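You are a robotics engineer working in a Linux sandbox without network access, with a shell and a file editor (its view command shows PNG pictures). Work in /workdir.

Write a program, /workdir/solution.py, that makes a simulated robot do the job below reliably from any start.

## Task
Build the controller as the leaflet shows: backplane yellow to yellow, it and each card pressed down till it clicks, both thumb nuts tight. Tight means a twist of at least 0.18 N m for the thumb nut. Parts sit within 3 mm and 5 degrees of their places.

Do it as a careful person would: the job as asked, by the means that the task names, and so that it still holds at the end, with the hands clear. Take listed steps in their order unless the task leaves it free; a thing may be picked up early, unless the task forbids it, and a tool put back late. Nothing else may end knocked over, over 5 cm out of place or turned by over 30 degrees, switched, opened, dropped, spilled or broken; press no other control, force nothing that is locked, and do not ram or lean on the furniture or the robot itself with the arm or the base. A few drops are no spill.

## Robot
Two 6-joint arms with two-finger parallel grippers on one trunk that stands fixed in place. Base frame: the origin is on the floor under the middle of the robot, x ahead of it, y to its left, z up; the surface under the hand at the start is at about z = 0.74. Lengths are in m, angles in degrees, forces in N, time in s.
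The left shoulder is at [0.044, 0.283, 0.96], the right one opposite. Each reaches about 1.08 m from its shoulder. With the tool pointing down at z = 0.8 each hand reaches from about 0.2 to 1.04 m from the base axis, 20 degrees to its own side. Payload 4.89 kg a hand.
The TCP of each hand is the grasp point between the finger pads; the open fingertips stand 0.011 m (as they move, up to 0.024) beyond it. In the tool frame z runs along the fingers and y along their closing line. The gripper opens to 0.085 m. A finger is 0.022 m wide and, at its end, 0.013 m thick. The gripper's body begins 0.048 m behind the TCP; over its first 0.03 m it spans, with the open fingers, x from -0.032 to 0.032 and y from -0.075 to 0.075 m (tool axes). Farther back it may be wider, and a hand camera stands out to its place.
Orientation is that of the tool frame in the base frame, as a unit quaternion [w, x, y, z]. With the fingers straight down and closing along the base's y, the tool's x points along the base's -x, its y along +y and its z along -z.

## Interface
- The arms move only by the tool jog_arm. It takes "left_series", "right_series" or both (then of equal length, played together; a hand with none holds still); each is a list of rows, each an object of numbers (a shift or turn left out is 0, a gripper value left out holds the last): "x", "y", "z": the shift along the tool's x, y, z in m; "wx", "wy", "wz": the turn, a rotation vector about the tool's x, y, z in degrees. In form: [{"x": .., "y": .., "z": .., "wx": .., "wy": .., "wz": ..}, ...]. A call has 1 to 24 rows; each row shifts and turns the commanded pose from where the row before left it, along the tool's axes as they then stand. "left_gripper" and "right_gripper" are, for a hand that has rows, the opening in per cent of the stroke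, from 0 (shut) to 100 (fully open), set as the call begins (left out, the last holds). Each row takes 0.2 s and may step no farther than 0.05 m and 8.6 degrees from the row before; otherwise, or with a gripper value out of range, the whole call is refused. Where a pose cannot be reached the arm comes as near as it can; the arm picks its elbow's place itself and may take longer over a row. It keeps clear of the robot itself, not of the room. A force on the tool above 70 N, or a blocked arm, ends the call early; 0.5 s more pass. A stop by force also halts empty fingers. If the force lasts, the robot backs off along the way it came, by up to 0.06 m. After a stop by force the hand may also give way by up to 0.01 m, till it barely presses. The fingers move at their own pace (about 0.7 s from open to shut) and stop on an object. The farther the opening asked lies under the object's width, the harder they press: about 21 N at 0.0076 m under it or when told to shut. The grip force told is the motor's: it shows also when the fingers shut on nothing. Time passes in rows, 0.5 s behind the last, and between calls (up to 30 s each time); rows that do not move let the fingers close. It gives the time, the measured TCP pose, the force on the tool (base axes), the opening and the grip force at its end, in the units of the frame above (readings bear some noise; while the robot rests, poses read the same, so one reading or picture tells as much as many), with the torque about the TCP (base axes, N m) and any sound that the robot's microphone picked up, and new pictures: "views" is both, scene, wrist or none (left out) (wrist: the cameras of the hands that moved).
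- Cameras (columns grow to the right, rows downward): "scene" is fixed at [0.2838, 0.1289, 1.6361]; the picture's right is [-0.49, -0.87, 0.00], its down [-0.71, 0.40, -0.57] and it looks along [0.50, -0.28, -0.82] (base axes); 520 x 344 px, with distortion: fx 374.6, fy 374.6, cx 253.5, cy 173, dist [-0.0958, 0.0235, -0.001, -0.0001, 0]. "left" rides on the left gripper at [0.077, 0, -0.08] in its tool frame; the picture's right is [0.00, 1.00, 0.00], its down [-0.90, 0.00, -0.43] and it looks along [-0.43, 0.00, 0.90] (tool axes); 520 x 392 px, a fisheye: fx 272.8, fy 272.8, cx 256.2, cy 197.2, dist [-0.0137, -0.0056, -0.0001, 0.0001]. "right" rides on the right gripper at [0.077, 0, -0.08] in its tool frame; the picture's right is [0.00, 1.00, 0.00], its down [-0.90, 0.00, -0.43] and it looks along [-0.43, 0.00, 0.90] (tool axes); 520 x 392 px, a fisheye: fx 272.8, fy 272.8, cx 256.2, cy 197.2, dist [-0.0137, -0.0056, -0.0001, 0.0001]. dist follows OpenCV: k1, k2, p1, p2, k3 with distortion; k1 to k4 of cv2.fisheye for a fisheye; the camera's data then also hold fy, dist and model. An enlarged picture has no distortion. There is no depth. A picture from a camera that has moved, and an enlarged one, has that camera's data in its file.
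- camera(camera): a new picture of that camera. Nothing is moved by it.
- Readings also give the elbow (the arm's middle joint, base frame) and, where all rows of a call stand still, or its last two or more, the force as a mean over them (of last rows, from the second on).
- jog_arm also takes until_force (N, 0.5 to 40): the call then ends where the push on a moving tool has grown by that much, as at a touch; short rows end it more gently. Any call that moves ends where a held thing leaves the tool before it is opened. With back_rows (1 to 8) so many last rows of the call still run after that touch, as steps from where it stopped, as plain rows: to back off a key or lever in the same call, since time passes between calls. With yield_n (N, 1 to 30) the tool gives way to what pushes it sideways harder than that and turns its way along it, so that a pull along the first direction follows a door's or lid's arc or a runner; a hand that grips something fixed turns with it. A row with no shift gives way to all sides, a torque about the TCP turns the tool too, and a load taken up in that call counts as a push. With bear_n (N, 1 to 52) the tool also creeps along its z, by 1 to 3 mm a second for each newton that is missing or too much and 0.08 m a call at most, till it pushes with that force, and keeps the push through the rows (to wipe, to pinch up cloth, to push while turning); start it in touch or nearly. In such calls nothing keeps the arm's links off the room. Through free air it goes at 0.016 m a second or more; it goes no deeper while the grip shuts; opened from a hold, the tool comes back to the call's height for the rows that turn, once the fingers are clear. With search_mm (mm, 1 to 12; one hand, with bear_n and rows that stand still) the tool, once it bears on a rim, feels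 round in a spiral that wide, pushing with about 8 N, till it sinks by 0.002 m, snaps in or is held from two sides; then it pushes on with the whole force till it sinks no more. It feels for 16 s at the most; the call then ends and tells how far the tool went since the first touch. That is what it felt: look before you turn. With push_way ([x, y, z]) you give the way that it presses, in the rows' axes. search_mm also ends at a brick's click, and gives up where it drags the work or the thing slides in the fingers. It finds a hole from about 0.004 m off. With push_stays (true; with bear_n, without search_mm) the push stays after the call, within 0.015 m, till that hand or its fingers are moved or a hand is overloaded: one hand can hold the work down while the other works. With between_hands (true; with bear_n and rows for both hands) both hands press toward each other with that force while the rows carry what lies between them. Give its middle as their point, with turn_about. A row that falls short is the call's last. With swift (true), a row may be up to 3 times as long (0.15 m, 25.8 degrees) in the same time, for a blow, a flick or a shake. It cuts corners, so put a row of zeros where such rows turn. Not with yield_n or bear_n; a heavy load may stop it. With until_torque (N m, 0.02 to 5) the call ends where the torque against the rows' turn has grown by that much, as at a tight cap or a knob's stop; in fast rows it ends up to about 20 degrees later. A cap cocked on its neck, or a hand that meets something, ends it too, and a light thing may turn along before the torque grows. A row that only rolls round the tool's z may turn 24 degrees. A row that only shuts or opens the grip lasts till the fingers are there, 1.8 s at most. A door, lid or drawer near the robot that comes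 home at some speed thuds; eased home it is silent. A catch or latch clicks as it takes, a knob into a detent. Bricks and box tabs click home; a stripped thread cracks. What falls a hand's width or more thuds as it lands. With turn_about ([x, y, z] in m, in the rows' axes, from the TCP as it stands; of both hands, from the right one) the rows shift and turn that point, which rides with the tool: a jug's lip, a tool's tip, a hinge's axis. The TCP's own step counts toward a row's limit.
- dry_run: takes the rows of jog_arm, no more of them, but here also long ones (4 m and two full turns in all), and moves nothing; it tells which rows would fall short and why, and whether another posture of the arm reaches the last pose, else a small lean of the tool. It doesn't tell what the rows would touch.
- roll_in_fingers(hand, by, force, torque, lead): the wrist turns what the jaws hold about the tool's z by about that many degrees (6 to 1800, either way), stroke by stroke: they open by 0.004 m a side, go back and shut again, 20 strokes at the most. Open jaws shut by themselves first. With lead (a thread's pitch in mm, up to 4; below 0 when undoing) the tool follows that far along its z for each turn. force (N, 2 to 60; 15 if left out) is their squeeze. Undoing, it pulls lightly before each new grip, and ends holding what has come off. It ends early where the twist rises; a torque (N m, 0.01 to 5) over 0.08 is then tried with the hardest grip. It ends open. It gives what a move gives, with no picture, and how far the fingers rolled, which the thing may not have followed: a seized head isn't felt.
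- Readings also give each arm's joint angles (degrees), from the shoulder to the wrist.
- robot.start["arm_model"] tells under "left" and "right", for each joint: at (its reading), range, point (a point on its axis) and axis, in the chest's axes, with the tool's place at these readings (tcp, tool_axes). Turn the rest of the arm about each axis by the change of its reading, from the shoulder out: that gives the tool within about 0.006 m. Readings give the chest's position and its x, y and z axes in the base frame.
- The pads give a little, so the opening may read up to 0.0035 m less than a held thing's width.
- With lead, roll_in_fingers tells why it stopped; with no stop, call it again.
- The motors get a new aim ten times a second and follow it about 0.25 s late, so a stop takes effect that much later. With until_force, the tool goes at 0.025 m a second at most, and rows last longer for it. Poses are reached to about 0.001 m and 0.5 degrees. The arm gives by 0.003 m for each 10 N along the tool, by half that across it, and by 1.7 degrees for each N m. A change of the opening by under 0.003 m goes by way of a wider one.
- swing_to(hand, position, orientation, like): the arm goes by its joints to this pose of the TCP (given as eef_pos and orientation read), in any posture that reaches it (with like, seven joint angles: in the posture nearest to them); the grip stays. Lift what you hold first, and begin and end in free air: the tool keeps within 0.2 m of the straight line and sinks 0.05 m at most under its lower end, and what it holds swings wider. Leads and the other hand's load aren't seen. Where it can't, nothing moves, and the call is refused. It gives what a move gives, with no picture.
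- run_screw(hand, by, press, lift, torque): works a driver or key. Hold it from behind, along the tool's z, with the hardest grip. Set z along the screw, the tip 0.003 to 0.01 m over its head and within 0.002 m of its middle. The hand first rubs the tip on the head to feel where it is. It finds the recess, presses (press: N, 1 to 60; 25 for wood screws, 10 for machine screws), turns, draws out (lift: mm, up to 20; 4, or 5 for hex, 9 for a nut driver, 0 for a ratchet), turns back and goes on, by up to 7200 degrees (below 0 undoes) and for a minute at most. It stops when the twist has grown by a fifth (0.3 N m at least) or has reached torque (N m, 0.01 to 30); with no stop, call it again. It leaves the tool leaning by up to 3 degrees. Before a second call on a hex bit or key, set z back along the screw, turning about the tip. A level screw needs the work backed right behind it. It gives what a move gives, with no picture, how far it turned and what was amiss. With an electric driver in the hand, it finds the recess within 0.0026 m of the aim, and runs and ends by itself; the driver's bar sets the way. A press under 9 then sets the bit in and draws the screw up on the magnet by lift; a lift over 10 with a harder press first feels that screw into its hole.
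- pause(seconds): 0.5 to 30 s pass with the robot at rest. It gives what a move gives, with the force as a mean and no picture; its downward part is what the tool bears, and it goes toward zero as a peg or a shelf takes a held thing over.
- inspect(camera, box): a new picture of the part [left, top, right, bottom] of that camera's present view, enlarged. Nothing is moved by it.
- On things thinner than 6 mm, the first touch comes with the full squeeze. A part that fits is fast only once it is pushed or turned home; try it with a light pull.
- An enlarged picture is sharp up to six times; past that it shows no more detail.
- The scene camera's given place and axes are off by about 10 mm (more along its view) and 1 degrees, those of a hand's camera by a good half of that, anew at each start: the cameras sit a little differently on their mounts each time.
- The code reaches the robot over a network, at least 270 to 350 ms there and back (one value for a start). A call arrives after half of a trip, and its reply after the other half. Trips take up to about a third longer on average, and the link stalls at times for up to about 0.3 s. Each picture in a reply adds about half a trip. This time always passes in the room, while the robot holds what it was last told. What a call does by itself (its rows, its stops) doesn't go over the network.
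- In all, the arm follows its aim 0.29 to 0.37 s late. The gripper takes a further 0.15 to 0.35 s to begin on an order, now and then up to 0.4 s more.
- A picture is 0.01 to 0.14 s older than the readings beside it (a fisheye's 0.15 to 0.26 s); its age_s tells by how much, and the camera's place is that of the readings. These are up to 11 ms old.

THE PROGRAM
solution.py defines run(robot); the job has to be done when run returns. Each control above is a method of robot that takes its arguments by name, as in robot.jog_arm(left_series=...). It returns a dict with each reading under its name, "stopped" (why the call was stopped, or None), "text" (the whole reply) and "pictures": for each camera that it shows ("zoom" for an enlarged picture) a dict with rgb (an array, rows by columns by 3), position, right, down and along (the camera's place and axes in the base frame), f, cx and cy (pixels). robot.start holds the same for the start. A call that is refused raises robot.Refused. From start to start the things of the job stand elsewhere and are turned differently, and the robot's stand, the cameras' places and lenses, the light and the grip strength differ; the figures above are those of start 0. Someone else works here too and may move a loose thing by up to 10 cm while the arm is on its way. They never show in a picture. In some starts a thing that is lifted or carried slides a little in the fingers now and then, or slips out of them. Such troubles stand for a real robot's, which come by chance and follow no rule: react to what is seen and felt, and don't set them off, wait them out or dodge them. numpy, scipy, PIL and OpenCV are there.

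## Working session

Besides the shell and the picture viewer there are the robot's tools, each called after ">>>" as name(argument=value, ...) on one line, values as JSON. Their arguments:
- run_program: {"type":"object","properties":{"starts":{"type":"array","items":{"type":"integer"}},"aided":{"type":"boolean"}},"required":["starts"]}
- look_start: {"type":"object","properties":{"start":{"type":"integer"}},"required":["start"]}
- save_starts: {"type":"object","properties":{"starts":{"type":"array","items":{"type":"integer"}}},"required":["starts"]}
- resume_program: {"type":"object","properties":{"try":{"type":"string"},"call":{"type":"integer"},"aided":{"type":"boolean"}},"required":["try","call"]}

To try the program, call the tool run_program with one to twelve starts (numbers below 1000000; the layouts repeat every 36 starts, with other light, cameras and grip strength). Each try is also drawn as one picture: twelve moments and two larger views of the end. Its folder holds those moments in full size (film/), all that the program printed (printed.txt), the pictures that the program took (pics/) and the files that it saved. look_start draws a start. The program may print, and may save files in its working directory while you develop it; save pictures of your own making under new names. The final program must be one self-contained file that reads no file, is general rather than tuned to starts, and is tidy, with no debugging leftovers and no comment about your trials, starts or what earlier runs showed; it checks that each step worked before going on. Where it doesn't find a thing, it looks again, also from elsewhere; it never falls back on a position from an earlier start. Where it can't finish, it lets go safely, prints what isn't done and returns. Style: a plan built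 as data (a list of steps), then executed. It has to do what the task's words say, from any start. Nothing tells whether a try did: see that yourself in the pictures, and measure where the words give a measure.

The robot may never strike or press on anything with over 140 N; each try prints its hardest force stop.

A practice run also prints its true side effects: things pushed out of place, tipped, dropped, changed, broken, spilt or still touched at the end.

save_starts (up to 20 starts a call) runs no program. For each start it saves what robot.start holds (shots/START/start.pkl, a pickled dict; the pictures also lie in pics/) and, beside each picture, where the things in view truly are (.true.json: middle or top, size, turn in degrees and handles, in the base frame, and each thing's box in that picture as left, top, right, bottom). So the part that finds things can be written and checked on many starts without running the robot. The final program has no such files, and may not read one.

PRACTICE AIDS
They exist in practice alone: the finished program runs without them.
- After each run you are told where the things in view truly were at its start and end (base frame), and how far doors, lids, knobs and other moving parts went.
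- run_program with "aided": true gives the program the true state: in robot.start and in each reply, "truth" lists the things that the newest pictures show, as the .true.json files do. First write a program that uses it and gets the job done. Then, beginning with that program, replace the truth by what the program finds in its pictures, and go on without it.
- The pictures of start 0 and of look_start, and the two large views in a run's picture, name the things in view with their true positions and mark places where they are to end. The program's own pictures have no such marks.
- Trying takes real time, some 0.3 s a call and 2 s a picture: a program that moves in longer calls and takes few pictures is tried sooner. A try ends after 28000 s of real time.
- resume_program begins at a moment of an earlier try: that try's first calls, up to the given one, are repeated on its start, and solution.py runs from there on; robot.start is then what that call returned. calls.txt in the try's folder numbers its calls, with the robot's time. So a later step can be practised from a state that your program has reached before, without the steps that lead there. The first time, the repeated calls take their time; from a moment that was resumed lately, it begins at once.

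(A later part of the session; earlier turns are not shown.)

```bash
cd /workdir && cat src/e_planning.py src/f_plan.py src/g_bench.py
```

```text
# ---------------------------------------------------------------- room to move

HOVER, FAR = 25.0, 30.0
BENCH_TOP = Thing("table", Shape([box(2000, 2000, (-50, 0))], spacing=4000), pose(z=TABLE))
JOINT = box(56, 56, 56)


def apart(boxes, others, frames):
    """For each frame, how far each of the other boxes lies from each of the boxes, along the boxes' axes."""
    middles = (frames[:, :3, :3] @ others.mean(1).T + frames[:, :3, 3:])[:, :, None]
    spans = (np.abs(frames[:, :3, :3]) @ np.ptp(others, axis=1).T / 2)[:, :, None]
    return (np.abs(middles - boxes.mean(1).T[..., None]) - spans - np.ptp(boxes, axis=1).T[..., None] / 2).max(1)


def gap(boxes, others, frames):
    """The least distance between two sets of boxes, of which the second lies in each of the frames."""
    return np.maximum(apart(boxes, others, frames), apart(others, boxes, inv(frames)).transpose(0, 2, 1)).min((1, 2))


def clearance(boxes, frames, things):
    """How far the things are from the boxes in each of the frames; FAR at the most."""
    back, hull = inv(frames.reshape(-1, 4, 4)), np.array([[boxes[:, 0].min(0), boxes[:, 1].max(0)]])
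    least = np.full(len(back), FAR)
    for thing in things:
        places = back @ thing.place
        near = np.flatnonzero(gap(hull, thing.shape.bounds[None], places) < least)
        for some in np.array_split(near, len(near) // 500 + 1) if len(near) else ():
            least[some] = np.minimum(least[some], gap(boxes, thing.shape.boxes, places[some]))
    return least.reshape(frames.shape[:-2])


def finger_boxes(width, opening):
    """The room that the fingers take as they shut from an opening to a width."""
    inner, outer, tip = width / 2, opening / 2, fingertip(width)
    return np.array(mirrored("y", box(7, (inner, outer + 7), (tip - 4, tip)),
                             box(11, (inner, outer + 13), (tip - 38, tip - 4))))


def hand_boxes(opening):
    inner, tip = opening / 2, fingertip(opening)
    return np.array([box(20, inner + 20, (-50, tip - 34)), box(15, inner + 38, (-50, tip - 42)),
                     box(20, 64 + opening / 7, (-120, -42)), box(38, 45, (-240, -48)), box((-56, 102), 25, (-125, -72))])


def wrist_points(side, T):
    """The middles of cubes whose bottoms lie as low as the wrist's joints and the thinner links behind them."""
    wrist, knuckle, end, elbow = posture(side, T).joints
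    links = np.stack([(knuckle + end) / 2, end, 0.8 * end + 0.2 * elbow]) + (0, 0, 12)
    return np.stack([wrist, knuckle, *links], -2)


def strain(side, T, caution):
    """How near the arm is to its limits; infinite past them."""
    arm, lean = posture(side, T), 180 - tilt_of(T)
    roll = np.abs(arm.roll)
    effort = 0.25 * np.maximum(0, 45 - arm.spare) + 0.2 * np.maximum(0, roll - 140) + 0.01 * roll + 0.5 * lean
    return np.where((arm.spare > 6 + caution) & (roll < 172.5 - caution / 4) & (lean < 62), effort, np.inf)


def hardship(side, T, hold, opening, things, caution, margin):
    """How hard it is to come to each of the tool poses and to leave it, with that margin to the things."""
    effort = strain(side, T, caution)

    def add(cost):
        left = effort < np.inf
        effort[left] += cost(T[left], margin[left])

    def cramp(room, least):
        return np.where(room > least, 2 * np.maximum(0, 7 - room), np.inf)

    fingers, hand, solid = finger_boxes(hold.width, opening), hand_boxes(opening), things + [BENCH_TOP]
    add(lambda T, _: np.maximum(strain(side, backed(T, HOVER), caution), strain(side, raised(T, hold.rise), caution))
        - strain(side, T, caution))
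    add(lambda T, _: np.where(clearance(fingers, T, [BENCH_TOP]) > 0.4, 0, np.inf))
    add(lambda T, more: cramp(clearance(hand, T, solid), 3 + more))
    add(lambda T, more: cramp(clearance(fingers, T, things), 1 + more))
    add(lambda T, _: cramp(clearance(JOINT[None], placed(wrist_points(side, T)), solid).min(1), 8))
    add(lambda T, _: cramp(clearance(np.r_[fingers, hand], backed(T, HOVER), things), 1))
    return effort


def cells(points):
    """The indices of these points in the maps of the bench."""
    index = np.rint((points[..., :2] - BENCH[0, 0]) / CELL).astype(int)
    return tuple(np.moveaxis(np.clip(index, 0, np.array(BENCH.shape[:2]) - 1), -1, 0))


def heights(things, margin=0):
    """A map of the things' tops, widened by the margin. It is 0 where there are none."""
    tops = np.zeros(BENCH.shape[:2], np.float32)
    solids = [apply(thing.place, corners(b)) for thing in things for b in thing.shape.boxes]
    for points in sorted(solids, key=lambda points: points[:, 2].max()):
        cv2.fillConvexPoly(tops, cv2.convexHull(np.c_[cells(points)[::-1]].astype(np.int32)), points[:, 2].max())
    return cv2.dilate(tops, disc(2 * margin / CELL))


def inland(mask):
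    """How far each cell lies within a mask of the bench."""
    return cv2.distanceTransform(mask.astype(np.uint8), cv2.DIST_L2, 3) * CELL


def skimming(side, way, points, relief, wall, slope):
    """The way lifted so that these points of the tool pass over the relief, and drawn back into reach and off the wall."""
    lowest, rows = way[:, 2, 3].copy(), np.arange(len(way))
    for _ in range(60):
        joints = (wrist_points(side, way)[:, :, None] + corners(JOINT) * [0.7, 0.7, 1]).reshape(len(way), -1, 3)
        body = np.concatenate([points @ way[:, :3, :3].transpose(0, 2, 1) + way[:, None, :3, 3], joints], 1)
        least = np.maximum(lowest, way[:, 2, 3] + (relief[cells(body)] - body[..., 2]).max(1))
        lift = (least - slope * np.maximum(0, np.abs(rows[:, None] - rows) - 0.5)).max(1) - way[:, 2, 3]
        way[:, 2, 3] += lift
        beyond = np.maximum(0, 6 - posture(side, way).spare)
        stuck = (beyond > 0) | (wall[cells(body)] > body[..., 2] + lift[:, None]).any(1)
        if not stuck.any():
            break
        back = SHOULDER[side][:2] - way[stuck, :2, 3]
        way[stuck, :2, 3] += back * ((4 + beyond[stuck] / 2) / lengths(back))[:, None]
    return [*way, raised(way[-1], least[-1] - way[-1, 2, 3])]


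# ---------------------------------------------------------------- the plan

UPRIGHT, UPSIDE_DOWN = (np.eye(4),), (turn(x=180),)
ON_A_FACE, ON_AN_EDGE = (turn(y=90), turn(y=-90)), (turn(x=90), turn(x=-90))
ALONG_X, ALONG_Y, ALL_ROUND = (90, -90), (0, 180), range(0, 360, 20)


@dataclass(frozen=True, eq=False)
class Grip:
    """An arm, and its tool's pose in the frame of the thing that it holds."""
    side: str
    hold: object
    grasp: np.ndarray
    effort: float


class Hold:
    """Grips from above on a thing that lies in one of some attitudes, with the fingertips down to one of the points.

    The tool is turned by one of the yaws, leans about its closing line by up to lean and across it by one of the cants.
    The openings are the thing's width, that of the fingers as they come and that as they go.
    Rise is the lift that frees the thing.
    """

    def __init__(self, points, yaws, lean, openings, rise=95, attitudes=UPRIGHT, cants=(0,), seats=True, effort=0,
                 clear_of=None):
        (self.width, self.opening, self.release), self.rise, self.seats = openings, rise, seats
        tools = [self.standing(pose(yaw=yaw) @ DOWN @ turn(x=cant) @ turn(y=angle))
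                 for yaw, cant, angle in itertools.product(yaws, cants, range(-lean, lean + 1, 5))]
        grasps = np.array([inv(attitude) @ pose(*apply(attitude, point)) @ tool
                           for attitude, point, tool in itertools.product(attitudes, points, tools)])
        if clear_of:
            hand = np.r_[finger_boxes(self.width + 3, self.opening), hand_boxes(self.opening)]
            grasps = grasps[clearance(hand, grasps, [Thing("", clear_of, np.eye(4))]) > 0.8]
        self.grips = [Grip(side, self, grasp, effort) for side in SIDES for grasp in grasps]

    def standing(self, rotation):
        """The tool so turned, with its pads over the origin and its fingertips down to it."""
        T = rotation @ pose(z=9 - fingertip(self.width))
        return raised(T, -min(apply(T, corners(b))[:, 2].min() for b in finger_boxes(self.width, self.opening)))


@dataclass(frozen=True)
class Step:
    """A part and its seat in the cage."""
    name: str
    shape: Shape
    x: float
    z: float
    entry: float            # the height over the seat at which it begins to slide in
    finish: str             # "click", "rest" or "screw"
    holds: tuple            # for the part as it is laid out
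    spare_holds: tuple      # for the part once it has fallen
    top: tuple              # where it is pressed down
    drop: float = 0         # the height over the seat at which it is let go, if it slides in guides
    spins: tuple = (0,)     # the yaws that leave it as it was

    @property
    def attitudes(self):
        return ON_A_FACE if self.drop else UPRIGHT


def plate_holds(shape):
    """Holds for a card or a cassette that has fallen: on its handle, across its rim, or from its top to its foot."""
    (_, _, low), (half, end, top) = shape.boxes[0]
    (_, _, foot), (thin, side, shoulder) = shape.boxes[1]
    ends, faces, rim, lip, height = (np.minimum(STROKE, size + np.array([0.4, *room])) for size, room in (
        (2 * end, (14, 9)), (2 * half, (14, 5)), (2 * thin, (14, 12)), (top - low, (8, 8)), (shoulder - foot, (12, 9))))
    spare = functools.partial(Hold, clear_of=shape)
    holds = [spare([(0, 0, top - 10)], ALONG_Y, 45, ends, effort=5),
             spare(spots([0], [-14, 0, 14], top - 10), ALONG_X, 60, faces, effort=5)]
    for way, flat, edge in zip((1, -1), ON_A_FACE, ON_AN_EDGE):
        holds += [spare([(way * (half - depth), 0, z) for depth in (1, 4) for z in (top - 5, top - 1.5, top + 1.5)],
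                        ALONG_Y, 60, ends, attitudes=[flat]),
                  spare([(0, way * (end - 14), top - 5)], ALONG_X, 40, faces, attitudes=[edge], effort=10)]
    spare = functools.partial(spare, seats=False, effort=25)
    for way, flat, edge in zip((1, -1), ON_A_FACE, ON_AN_EDGE):
        holds += [spare([(0, way * (side - 12), z) for z in (foot + 10, low - 30, low - 14)], ALONG_X, 50, rim,
                        attitudes=[edge]),
                  spare(spots([way * 0.5, way * 3], [2 - side, side - 13], (foot + shoulder) / 2), ALONG_X, 50, height,
                        attitudes=[flat])]
        if half > thin:
            holds += [spare(spots([-way * (thin + 1)], [-12, 12], (low + top) / 2), ALONG_X, 50, lip, attitudes=[flat])]
    return (*holds, spare(spots([0], [8 - side, side - 8], shoulder - 12), ALONG_X, 40, rim),
            spare(spots([0], [-25, 0, 25], 13), ALONG_X, 50, rim, attitudes=UPSIDE_DOWN))


def card_step(colour, slot):
    return Step(f"{colour} card", CARDS[colour], slot, 14.5, 38, "click", (BY_CARD_HANDLE,), plate_holds(CARDS[colour]),
                (0, 0, 86.6), drop=13)


BY_CONNECTORS = Hold([(0, -2, 2.8)], ALONG_X, 25, (38.3, 43, 43))
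BY_ONE_CONNECTOR = Hold(spots(range(-70, 71, 28), [-6], 3.5), ALONG_Y, 50, (65.3, 80, 75), seats=False)
BY_CARD_HANDLE = Hold([(0, 0, 75)], ALONG_X, 40, (12.2, 21, 16))
BY_FAN_HANDLE = Hold([(0, 0, 82)], ALONG_X, 35, (11.9, 26, 16))
BY_FILTER_HANDLE = Hold(spots([0], [-18, 18], 80.5), ALONG_X, 35, (7.9, 24, 12))
BY_BAR = tuple(Hold([(-x * way, 0, 1)], [90 - 90 * way], 30, (18.2, 30, 28), 25, effort=0.4 * x)
               for x in (28, 50) for way in (1, -1))
BY_FAR_BAR = Hold(spots([-50, 0, 50], [0], 0.8), ALONG_Y, 20, (18.2, 26, 26), 25, cants=(8, -8, 11, -11), seats=False, effort=30)
BY_FALLEN_BAR = (Hold(spots(range(-70, 71, 35), [0], 1.5), ALONG_Y, 45, (18.2, 32, 28), seats=False, effort=25),
                 *(Hold(spots([-40, 0, 40], [-6 * way], 4.85), ALONG_Y, 20, (10.1, 26, 26), attitudes=[lying], seats=False)
                   for way, lying in zip((1, -1), ON_AN_EDGE)))
BY_NUT = (Hold([(0, 0, 1.5)], ALL_ROUND, 0, (26.6, 42, 40), 25),
          Hold([(0, 0, 1.5)], ALL_ROUND, 50, (26.6, 42, 40), 25, seats=False),
          Hold([(0, 0, 1.5)], ALL_ROUND, 50, (26.6, 35, 35), 25, cants=(8, -8), seats=False, effort=20))
BY_FALLEN_NUT = (Hold([(0, 0, 6)], ALL_ROUND, 60, (26.6, 38, 34), seats=False, effort=10),
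                 Hold([(0, 0, 12.8)], ALL_ROUND, 60, (26.6, 42, 34), attitudes=UPSIDE_DOWN, seats=False),
                 *(Hold([apply(turn(x=-tilt), (0, 0, -depth)) + (0, 0, 9.3) for depth in (4, 8)], ALONG_X, 60, (26.6, 38, 34),
                        attitudes=[turn(x=tilt)], seats=False, effort=10) for tilt in range(30, 180, 30)))
RAKE_GAP = 5
BEHIND_BAR = {way: Hold([(0, -(20 + RAKE_GAP) * way, 1.5)], ALONG_X, 45, (STROKE,) * 3, 25) for way in (1, -1)}
BY_RAIL = [Hold(spots([x], [-52.2, 52.2], 44), ALONG_Y, 25, (11.6, 28, 28), 25, effort=abs(x))
           for x in (-14, 14, 42, FAN_SLOT, FILTER_SLOT)]

PLAN = [
    Step("backplane", BACKPLANE, -28, 11, 4, "click", (BY_CONNECTORS,), (BY_ONE_CONNECTOR,), (14, -6, 11.2)),
    *map(card_step, ("red", "blue", "white", "green", "green", "yellow"), CARD_SLOTS),
    Step("air filter", FILTER, FILTER_SLOT, 8, 51, "rest", (BY_FILTER_HANDLE,), plate_holds(FILTER), (0, 0, 93.4), drop=18),
    Step("fan cassette", FAN, FAN_SLOT, 8, 51, "rest", (BY_FAN_HANDLE,), plate_holds(FAN), (0, 0, 93.4), drop=18),
    Step("retaining bar", BAR, 0, 102, 16, "rest", (*BY_BAR, BY_FAR_BAR), BY_FALLEN_BAR, (0, 0, 9.7), spins=ALONG_Y),
    *(Step("thumb nut", NUT, x, 118, 0, "screw", BY_NUT, BY_FALLEN_NUT, None, spins=ALL_ROUND) for x in (-STUD, STUD)),
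]


# ---------------------------------------------------------------- the bench

ON_TABLE, ANYHOW = (5, 5, 0.05, 0.05, 0.05, 3), (6, 6, 6, 8, 8, 8)
WALL_SLOPE, WALL_STEPS = 1.87, (0, 12, 24, 38, 52, 72, 145)


def block(thing, margin=0):
    """A solid block around the thing."""
    return Thing(thing.name, Shape([thing.shape.bounds + [[-margin], [margin]]], spacing=400), thing.place)


def footprint(shape, inset=0):
    (x0, y0, z0), (x1, y1, z1) = shape.bounds + [[inset], [-inset]]
    return np.array(spots(np.linspace(x0, x1, 7), np.linspace(y0, y1, 3), z0) + spots((x0, x1), (y0, y1), z1))


def grounded(shape, T):
    """The pose moved up or down till the shape touches the table."""
    return raised(T, TABLE - min(apply(T, corners(b))[:, 2].min() for b in shape.boxes))


class Bench:
    """What lies where."""

    def __init__(self):
        self.cage = Thing("cage", CAGE)
        self.parts = [Thing(step.name, step.shape, step=step) for step in PLAN]
        self.sought = [self.cage, Thing("card rack", LOADED_RACK), Thing("cassette stand", LOADED_STAND),
                       *(part for part in self.parts if part.shape in (BACKPLANE, BAR, NUT))]
        self.things, self.wall = [], []
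        self.table = self.clutter = None

    def others(self, *things):
        return [other for other in self.things + self.wall if other not in things]

    def loose(self):
        return [thing for thing in self.things if thing.step and not thing.holder]

    def astray(self):
        """The parts that lie otherwise than they were laid out."""
        return [part for part in self.loose() if part.step.drop or not np.allclose(part.pose, on_table(part.pose))]

    def to_do(self):
        return [part for part in self.parts if part.holder is not self.cage]

    def lose(self, part):
        part.hand_to(None)
        self.things.remove(part)

    def seats(self, part):
        return np.array([self.cage.pose @ pose(part.step.x, 0, part.step.z, spin) for spin in part.step.spins])

    def slots(self, part):
        """The holders and places of the free slots in which the part can stand."""
        slots = [(holder, holder.pose @ pose(x, 0, HOLDER_FLOOR, yaw)) for holder in self.things
                 for x in {RACK: RACK_SLOTS, STAND: STAND_SLOTS}.get(holder.shape, ()) for yaw in ALONG_Y]
        taken = [other.place[:3, 3] for other in self.others(part) if other.step]
        return [(holder, place) for holder, place in slots
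                if part.step.drop and lengths(taken - place[:3, 3]).min() > 10]

    def homes(self, part):
        """The free slots, and the seat if it is the part's turn."""
        return self.slots(part) + [(self.cage, seat) for seat in self.seats(part) if part is self.to_do()[0]]

    def straighten(self, part):
        """Puts the part into the slot or seat, or upright on the table, where it very nearly stands so."""
        middle = pose(*part.shape.middle)
        for holder, place in self.homes(part) + [(None, on_table(part.place))]:
            error = offset(place @ middle, part.place @ middle)
            on_stud = holder and part.shape is NUT and norm(error[:2]) < 6 and -10 < error[2] < 3
            if on_stud or norm(error[:2]) < 4 and abs(error[2]) < 5 and norm(error[3:]) < 5:
                part.pose, part.holder = raised(place, error[2] if on_stud else 0), None
                return part.hand_to(holder)

    # ---- things as they were laid out

    def find(self, views, thing):
        """Searches the table for the thing. Tells whether it is there."""
        own = [part for part in self.things if part.holder is thing]
        others, before = self.others(thing, *own, *self.wall), thing.pose
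        for score, thing.pose in search(views, thing.shape, others):
            if score > 0.6 and clearance(thing.shape.boxes, thing.pose, others) > -8:
                fit(views, {thing: ON_TABLE}, others + own + [thing], (7, 5, 4, 3, 2, 2))
                if recognised(views, thing, others + own + [thing]):
                    thing.pose = on_table(thing.pose)
                    return True
        thing.pose = before
        return False

    def survey(self, views):
        """Looks for all that is still sought, and maps the table once all is found."""
        for thing in list(self.sought):
            if self.find(views, thing):
                self.sought.remove(thing)
                self.things.append(thing)
                if thing.shape is LOADED_RACK:
                    self.unpack(views, thing, RACK, RACK_SLOTS, list(CARDS.values()), (0, 180))
                elif thing.shape is LOADED_STAND:
                    self.unpack(views, thing, STAND, STAND_SLOTS, (FAN, FILTER), (0,))
        if not self.sought:
            self.map_table(views)

    def unpack(self, views, holder, empty, slots, kinds, spins):
        """Tells by their colours which parts stand in the holder's slots, and which way they face."""
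        parts = [part for part in self.parts if part.shape in kinds]
        places, trials = [pose(slot, 0, HOLDER_FLOOR) for slot in slots], []
        for holder.pose in [holder.pose @ pose(yaw=spin) for spin in spins]:
            matches = np.array([[colour_match(views, replace(part, pose=place, holder=holder), self.things)
                                 for place in places] for part in parts])
            rows, columns = linear_sum_assignment(matches, maximize=True)
            trials.append((matches[rows, columns].sum(), holder.pose, columns))
        _, holder.pose, columns = max(trials, key=lambda trial: trial[0])
        holder.shape = empty
        for part, column in zip(parts, columns):
            part.pose, part.holder = places[column], holder
        self.things += parts

    def bareness(self, views):
        """A map that is above 0 on bare table, below 0 on anything unknown and 0 where the views don't see."""
        blocks = [block(thing, 10) for thing in self.things]
        return bench_map(views, blocks, 0, lambda view, pixels: sample(view.likeness("bare"), pixels) - 0.4)

    def map_table(self, views):
        """Maps the table, and takes whatever stands behind it, such as the leaflet, for a sloping wall."""
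        bare = self.bareness(views)
        self.clutter = cv2.dilate((bare < 0).astype(np.uint8), disc(5)) > 0
        foreign = cv2.morphologyEx((bare < 0).astype(np.uint8), cv2.MORPH_OPEN, np.ones((3, 3)))
        _, labels, stats, _ = cv2.connectedComponentsWithStats(foreign)
        foreign = (labels > 0) & (stats[labels, cv2.CC_STAT_AREA] > 250)
        labels = cv2.connectedComponents((~foreign).astype(np.uint8), connectivity=4)[1]
        begun = np.cumsum((bare > 0.3) | (heights(self.things) > 0), axis=0) > 0
        self.table = (labels == labels[cells(self.cage.pose[:3, 3])]) & begun
        within = cv2.erode(self.table.astype(np.uint8), np.ones((1, 21)))
        behind = foreign & (np.cumsum(within, axis=0) > 60)
        front = np.where(behind, BENCH[..., 0], 1400).min(0)
        usual = median_filter(front, 41)
        front, boxes = minimum_filter(np.clip(front, usual - 12, usual), 5) // 8 * 8, []
        for x, columns in itertools.groupby(zip(front, BENCH[0, :, 1]), lambda column: column[0]):
            ys = [y for _, y in columns]
            boxes += [box((x + back, x + 300), (ys[0] - CELL / 2, ys[-1] + CELL / 2), (0, WALL_SLOPE * further))
                      for back, further in zip(WALL_STEPS, WALL_STEPS[1:]) if x + back < BENCH[-1, 0, 0]]
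        self.wall = [Thing("wall", Shape(boxes, spacing=400), pose(z=TABLE))] if boxes else []

    # ---- parts that have fallen

    def strays(self, views):
        """The middles of the largest patches on the table that were bare, and that no known thing accounts for."""
        foreign = (self.bareness(views) < 0) & self.table & ~self.clutter
        foreign = cv2.morphologyEx(foreign.astype(np.uint8), cv2.MORPH_CLOSE, disc(7))
        _, _, stats, middles = cv2.connectedComponentsWithStats(cv2.morphologyEx(foreign, cv2.MORPH_OPEN, disc(3)))
        largest = np.argsort(-stats[1:, cv2.CC_STAT_AREA])[:3] + 1
        return [np.r_[BENCH[0, 0] + CELL * middles[k, ::-1], TABLE] for k in largest]

    def ranked(self, views, part, starts):
        """The poses to which the part fits from these, the likeliest first, each with its likelihood."""
        things, found = self.things + [part], []
        for part.pose in starts:
            fit(views, {part: ANYHOW}, things, (10, 8, 6, 4, 3, 2, 2))
            found.append((likelihood(views, part, things), part.pose))
        return sorted(found, key=lambda entry: -entry[0])

    def guesses(self, views, part, spot):
        """Where the part may lie near the spot."""
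        homes = [place for _, place in self.homes(part) if norm((place[:3, 3] - spot)[:2]) < 80]
        found = self.ranked(views, part, homes + search_space(views, part.shape, self.things, spot))
        again = [start for _, place in distinct(found, part.shape)[:4] for start in lookalikes(part.shape, place)]
        found = sorted(found + self.ranked(views, part, again), key=lambda entry: -entry[0])
        return [place for score, place in distinct(found, part.shape)[:3] if score > 0.5]

    def confirm(self, views, part):
        """Fits the part to close views of its guessed place. Tells whether it is there."""
        score, part.pose = self.ranked(views, part, lookalikes(part.shape, part.pose))[0]
        if score < 0.75:
            return False
        if part.shape is BAR and tilt_of(part.pose) > 90:
            part.pose = turned(BAR, part.pose, x=180)
        if part.shape is NUT:
            part.pose = part.pose @ pose(yaw=-np.degrees(np.arctan2(*part.pose[2, :2])))
        if part.shape in CARDS.values() and not faces_front(views, part, self.things):
            part.pose = part.pose @ pose(yaw=180)
        if abs(grounded(part.shape, part.pose) - part.pose).max() < 3:
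            part.pose = grounded(part.shape, part.pose)
        self.things.append(part)
        self.straighten(part)
        return True

    # ---- ways through the air

    def course(self, arm, target):
        """Poses that lead from over the tool to over the target. A load stays low, and off the table's edges."""
        load = [thing for thing in self.things if thing.holder is arm]
        hand = outline(np.r_[finger_boxes(0, arm.width), hand_boxes(STROKE)])
        points = dotted(np.concatenate([hand] + [apply(part.pose, outline(part.shape.boxes)) for part in load]), 20)
        relief = np.maximum(heights(self.others(*load, *self.wall), 12) + 12, TABLE + (22 if load else 140))
        way = np.array([arm.T] + between(arm.side, arm.T, target, 25 if load else 42))
        way[1:-1, 2, 3] = way[[0, -1], 2, 3].min()
        aside = np.outer(np.sin(np.linspace(0, np.pi, len(way))), np.cross((target - arm.T)[:3, 3], (0, 0, 1)))
        ways = {bulge: skimming(arm.side, placed(bulge * aside) @ way, points.reshape(-1, 3), relief,
                                heights(self.wall, 6), 15 if load else 30)
                for bulge in ((0, 0.2, -0.2, 0.4, -0.4) if load else (0,))}

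        def risk(bulge):
            track = (ways[bulge] @ load[0].pose)[:, :3, 3]
            return np.mean(track[:, 2] + 2 * np.maximum(0, 130 - inland(self.table)[cells(track)])) + 40 * abs(bulge)

        return ways[min(ways, key=risk) if load else 0]
```

```bash
cd /workdir && cat src/g_planner.py
```

```text
# ---------------------------------------------------------------- choosing moves

@dataclass
class Move:
    """Takes a thing to a goal: to "install" it, "park" it in a slot, "lay" it down, "drag" it or "rake" it."""
    manner: str
    thing: Thing
    grip: Grip
    goal: np.ndarray = None


class Planner:
    """Chooses the arm, the grip and, where a part cannot go straight to its seat, the moves that come first."""

    def __init__(self, bench):
        self.bench, self.caution = bench, 0
        self.grip = None        # the one in use
        self.failed = []        # tool poses at which a grip has failed

    @contextlib.contextmanager
    def supposing(self, thing, place, without=()):
        before = thing.pose, self.bench.things
        thing.pose, self.bench.things = place, [other for other in self.bench.things if other not in without]
        try:
            yield
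        finally:
            thing.pose, self.bench.things = before

    # ---- grips

    def efforts(self, grips, places, things, leaving=False):
        """How hard it is to take, or leave, a thing at each of the places with each of the grips."""
        places, columns = np.array(places), [np.zeros((len(places), 0))]
        for (side, hold), group in itertools.groupby(grips, lambda grip: (grip.side, grip.hold)):
            T = places[:, None] @ np.array([grip.grasp for grip in group])
            margin = np.repeat(self.caution * (places[:, 2, 3] < TABLE + 3), T.shape[1])
            columns.append(hardship(side, T.reshape(-1, 4, 4), hold, hold.release if leaving else hold.opening,
                                    things, self.caution, margin).reshape(T.shape[:2]))
        return np.hstack(columns) + [grip.effort for grip in grips]

    def usable(self, holds, places, things, leaving=False):
        """The grips that serve at one of the places, each with its effort there."""
        grips = [grip for hold in holds for grip in hold.grips]
        efforts = self.efforts(grips, places, things, leaving).min(0)
        return [replace(grip, effort=effort) for grip, effort in zip(grips, efforts) if effort < np.inf]

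    def takes(self, part, things=None):
        """The grips by which the part can be taken where it is. One that has failed counts as harder."""
        if isinstance(part.holder, Arm):
            return [replace(self.grip, grasp=inv(part.pose))]
        holds = part.step.holds + (part.step.spare_holds if part in self.bench.astray() else ())
        return [replace(grip, effort=grip.effort + 40 * sum(norm(offset(T, part.place @ grip.grasp)) < 14 for T in self.failed))
                for grip in self.usable(holds, [part.place], things or self.bench.others(part))]

    def easiest(self, manner, thing, grips, goals, things, extra=0.0):
        """The easiest move with one of the grips to one of the goals, each of which may cost extra."""
        extra = np.broadcast_to(extra, len(goals))
        goals, extra = np.array(goals)[extra < np.inf], extra[extra < np.inf]
        if not (grips and len(goals)):
            return None
        drop = thing.step.drop if manner in ("install", "park") else 0
        efforts = self.efforts(grips, raised(goals, drop), things, leaving=True) + extra[:, None]
        goal, grip = np.unravel_index(efforts.argmin(), efforts.shape)
        return Move(manner, thing, grips[grip], goals[goal]) if efforts.min() < np.inf else None

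    def seating(self, part, holds, goals):
        """The grips that can put the part into one of these seats or slots."""
        return self.usable([hold for hold in holds if hold.seats], raised(np.array(goals), part.step.drop),
                           self.bench.others(part), leaving=True)

    def later(self, part):
        """The things that will be around when the part's turn comes."""
        bench, earlier = self.bench, self.bench.parts[:self.bench.parts.index(part)]
        return bench.others(part, *earlier) + [Thing("cage", FULL_CAGE, bench.cage.pose)] if part.shape in (
            BAR, NUT) else bench.others(part)

    # ---- moves of a part

    def route(self, part, things=None):
        """The move that takes the part straight to its seat."""
        grips = [grip for grip in self.takes(part, things) if grip.hold.seats]
        return self.easiest("install", part, grips, self.bench.seats(part), self.bench.others(part))

    def parking(self, part):
        """The move that stands the part in a slot from which it can go straight to its seat."""
        places, things = [place for _, place in self.bench.slots(part)], self.bench.others(part)
        if not places:
            return None
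        onward = self.efforts(self.seating(part, part.step.holds, self.bench.seats(part)), places, things)
        crowded = clearance(part.shape.boxes, np.array(places), [thing for thing in things if thing.step]) < 5
        extra = onward.min(1, initial=np.inf) + 0.03 * lengths((places - part.place)[:, :3, 3])
        return self.easiest("park", part, [grip for grip in self.takes(part) if grip.hold.seats], places, things,
                            np.where(crowded, np.inf, extra))

    def free_places(self, part, things):
        """The poses in which the part can lie on the free table, the handiest first."""
        room, middles = inland(self.bench.table & (heights(things) == 0)), BENCH[::6, ::6].reshape(-1, 2)
        reach = np.min([lengths(middles - shoulder[:2]) for shoulder in SHOULDER.values()], 0)
        effort = lengths(middles - part.place[:2, 3]) + 4 * np.maximum(0, reach - 820)
        efforts, places = [], []
        for lying, yaw in itertools.product(part.step.attitudes, ALL_ROUND[::6 if part.shape is NUT else 1]):
            T = grounded(part.shape, pose(yaw=yaw) @ lying @ pose(*-part.shape.middle))
            free = room[cells(middles[:, None] + apply(T, footprint(part.shape))[:, :2])].min(1)
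            fine = (free > 24) & (reach < 900)
            efforts.append((effort + 12 * np.maximum(0, 55 - free))[fine])
            places.append(placed(np.pad(middles[fine], ((0, 0), (0, 1)))) @ T)
        return np.concatenate(places)[np.argsort(np.concatenate(efforts))]

    def staging(self, part, track=()):
        """The move that lays the part on a free spot from which it can go on, off the track that the cage is to take."""
        bench, things = self.bench, self.bench.others(part) + list(track)
        grips = easiest_few(self.takes(part), 24)
        with self.supposing(bench.cage, track[0].pose if track else bench.cage.pose):
            goals = [*bench.seats(part), *(place for _, place in bench.slots(part))]
            holds = part.step.spare_holds if part.step.drop else part.step.holds
            onward = [grip for grip in self.seating(part, holds, goals)
                      if tilt_of(np.array(part.step.attitudes) @ grip.grasp).max() > 117]
            later = self.later(part)
        places = self.free_places(part, things) if grips and onward else ()
        for first in range(0, min(len(places), 4000), 250):
            some = places[first:first + 250]
            extra = self.efforts(onward, some, later).min(1) + 0.03 * np.arange(len(some))
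            move = self.easiest("lay", part, grips, some, things, extra)
            if move:
                return move
        return None

    def spreading(self, part):
        """The move that sets a fallen part down in the open, as near as may be to the way in which it should lie."""
        things, shape = self.bench.others(part), part.shape
        ups = np.r_[LINES, -LINES]
        wrong = np.degrees(np.arccos(np.max([ups @ lying[2, :3] for lying in part.step.attitudes], 0).clip(-1, 1)))
        tilted = [grounded(shape, turn(*rotation_between(up, (0, 0, 1))) @ pose(*-shape.middle)) for up in ups]
        spots_free = [apply(place, shape.middle)[:2] for place in self.free_places(part, things)[:900:150]]
        goals = [pose(*spot, 0, yaw) @ T for spot in spots_free for yaw in range(0, 360, 45) for T in tilted]
        return self.easiest("lay", part, easiest_few(self.takes(part), 16), goals, things,
                            np.tile(3 * wrong, len(goals) // len(ups)))

    def raking(self, part):
        """The move that pulls the bar across the table, with the open fingers behind it, to where it can be gripped.

        The hand may right itself on the way; the goal tells where the bar would be if it went along with the hand.
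        """
        things, onward = self.bench.others(part), [grip for hold in part.step.holds for grip in hold.grips]
        for way, hold in BEHIND_BAR.items() if part.shape is BAR else ():
            for grip in easiest_few(self.usable([hold], [part.pose], things), 1):
                pulls = np.array([(skew * far, way * far, 0) for far in range(20, 160, 12) for skew in (0, 0.2, -0.2, 0.4, -0.4)])
                pulls = pulls[clearance(BAR.boxes, part.pose @ placed(pulls * [[[0.5]], [[1]]]), things).min(0) > 6]
                extra = self.efforts(onward, part.pose @ placed(pulls), things).min(1) + 0.1 * lengths(pulls * (3, 1, 0))
                alike = [end for end in hold.grips if end.side == grip.side and end.grasp[:3, 1] @ grip.grasp[:3, 1] > 0]
                move = self.easiest("rake", part, alike, part.pose @ placed(pulls + (0, way * RAKE_GAP, 0)), things, extra)
                if move:
                    return Move("rake", part, grip, move.goal @ move.grip.grasp @ inv(grip.grasp))
        return None

    # ---- moves of the cage

    def accessible(self, part):
        """Whether a loose part can be got at, now or in its turn."""
        return part not in self.bench.things or self.takes(part) or self.takes(part, self.later(part)) or self.raking(part)

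    def reachable(self, part):
        """Whether the part can be got into its seat with the cage where it is."""
        if part.holder:
            return self.route(part)
        return self.seating(part, part.step.holds, self.bench.seats(part)) and self.accessible(part)

    def out_of_reach(self, likely=None):
        parts = sorted(self.bench.to_do(), key=lambda part: part is not likely)
        return next((part for part in parts if not self.reachable(part)), None)

    def dragging(self):
        """The next move toward a place of the cage that serves: its drag, or that of a part out of its way."""
        bench, cage, loose = self.bench, self.bench.cage, self.bench.loose()
        with self.supposing(cage, raised(cage.pose, -500)):
            if not all(map(self.accessible, loose)):
                return None
        fixed = [thing for thing in bench.others(cage, *loose) if thing.holder is not cage]
        solid, grips = block(cage), self.usable(BY_RAIL, [cage.pose], bench.others(cage))
        least, likely = min(8.0, clearance(solid.shape.boxes, cage.pose, fixed) - 1), None
        shifts = itertools.product(range(-160, 161, 20), range(-160, 161, 20), [0], [0], [0], (0, 25, -25, 50, -50))
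        shifts = sorted(shifts, key=lambda shift: norm(shift[:2]) + 4 * abs(shift[5]))[1:]
        for overhang, shift in itertools.product((-10, 25), np.array(shifts)) if grips else ():
            places = np.array([nudged(cage.pose, shift * share) for share in (1, 0.75, 0.5, 0.25, 0.1)])
            if (not bench.table[cells(apply(places[0], footprint(CAGE, overhang)))].all()
                    or clearance(solid.shape.boxes, places, fixed).min() < least):
                continue
            track = [replace(solid, pose=place) for place in places]
            blocking = [part for part in loose if clearance(part.shape.boxes, part.pose, track)
                        < min(18, clearance(part.shape.boxes, part.pose, [solid]) - 1)]
            with self.supposing(cage, places[0], without=blocking):
                likely = self.out_of_reach(likely)
            move = not likely and self.easiest("drag", cage, grips, places[:1], fixed)
            move = move and all(map(self.takes, blocking)) and (self.staging(blocking[0], track) if blocking else move)
            if move:
                return move
        return None

    # ---- what comes next

    def preparation(self):
        """The next move that has to be made before the cage is filled, if any. If it can, it leaves reach to spare."""
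        for self.caution in (4, 0):
            if self.out_of_reach():
                move = self.dragging()
            else:
                awkward = [part for part in self.bench.loose() if not self.route(part, self.later(part))]
                move = next(filter(None, (self.staging(part) or self.raking(part) for part in awkward)), None)
            if move or not self.out_of_reach():
                break
        self.caution = 0
        return move

    def rescue(self):
        """The move that sees to a part that is still held or has fallen, if one can be made yet."""
        bench = self.bench
        held = [part for part in bench.parts if isinstance(part.holder, Arm)]
        for part in held or bench.astray():
            direct = part is bench.to_do()[0] and not held and self.route(part)
            move = direct or self.parking(part) or self.staging(part) or self.spreading(part)
            if move:
                return move
        return None

    def next_move(self):
        """The next move for the first part of the plan that is not yet in the cage."""
        first = self.bench.to_do()[0]
        return (first is self.bench.parts[0] and self.preparation() or self.route(first) or self.parking(first)
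                or not first.holder and (self.staging(first) or self.raking(first)) or self.dragging())


def easiest_few(grips, count):
    limit = sorted(grip.effort for grip in grips)[:count][-1:]
    return [grip for grip in grips if grip.effort <= limit[0]]
```

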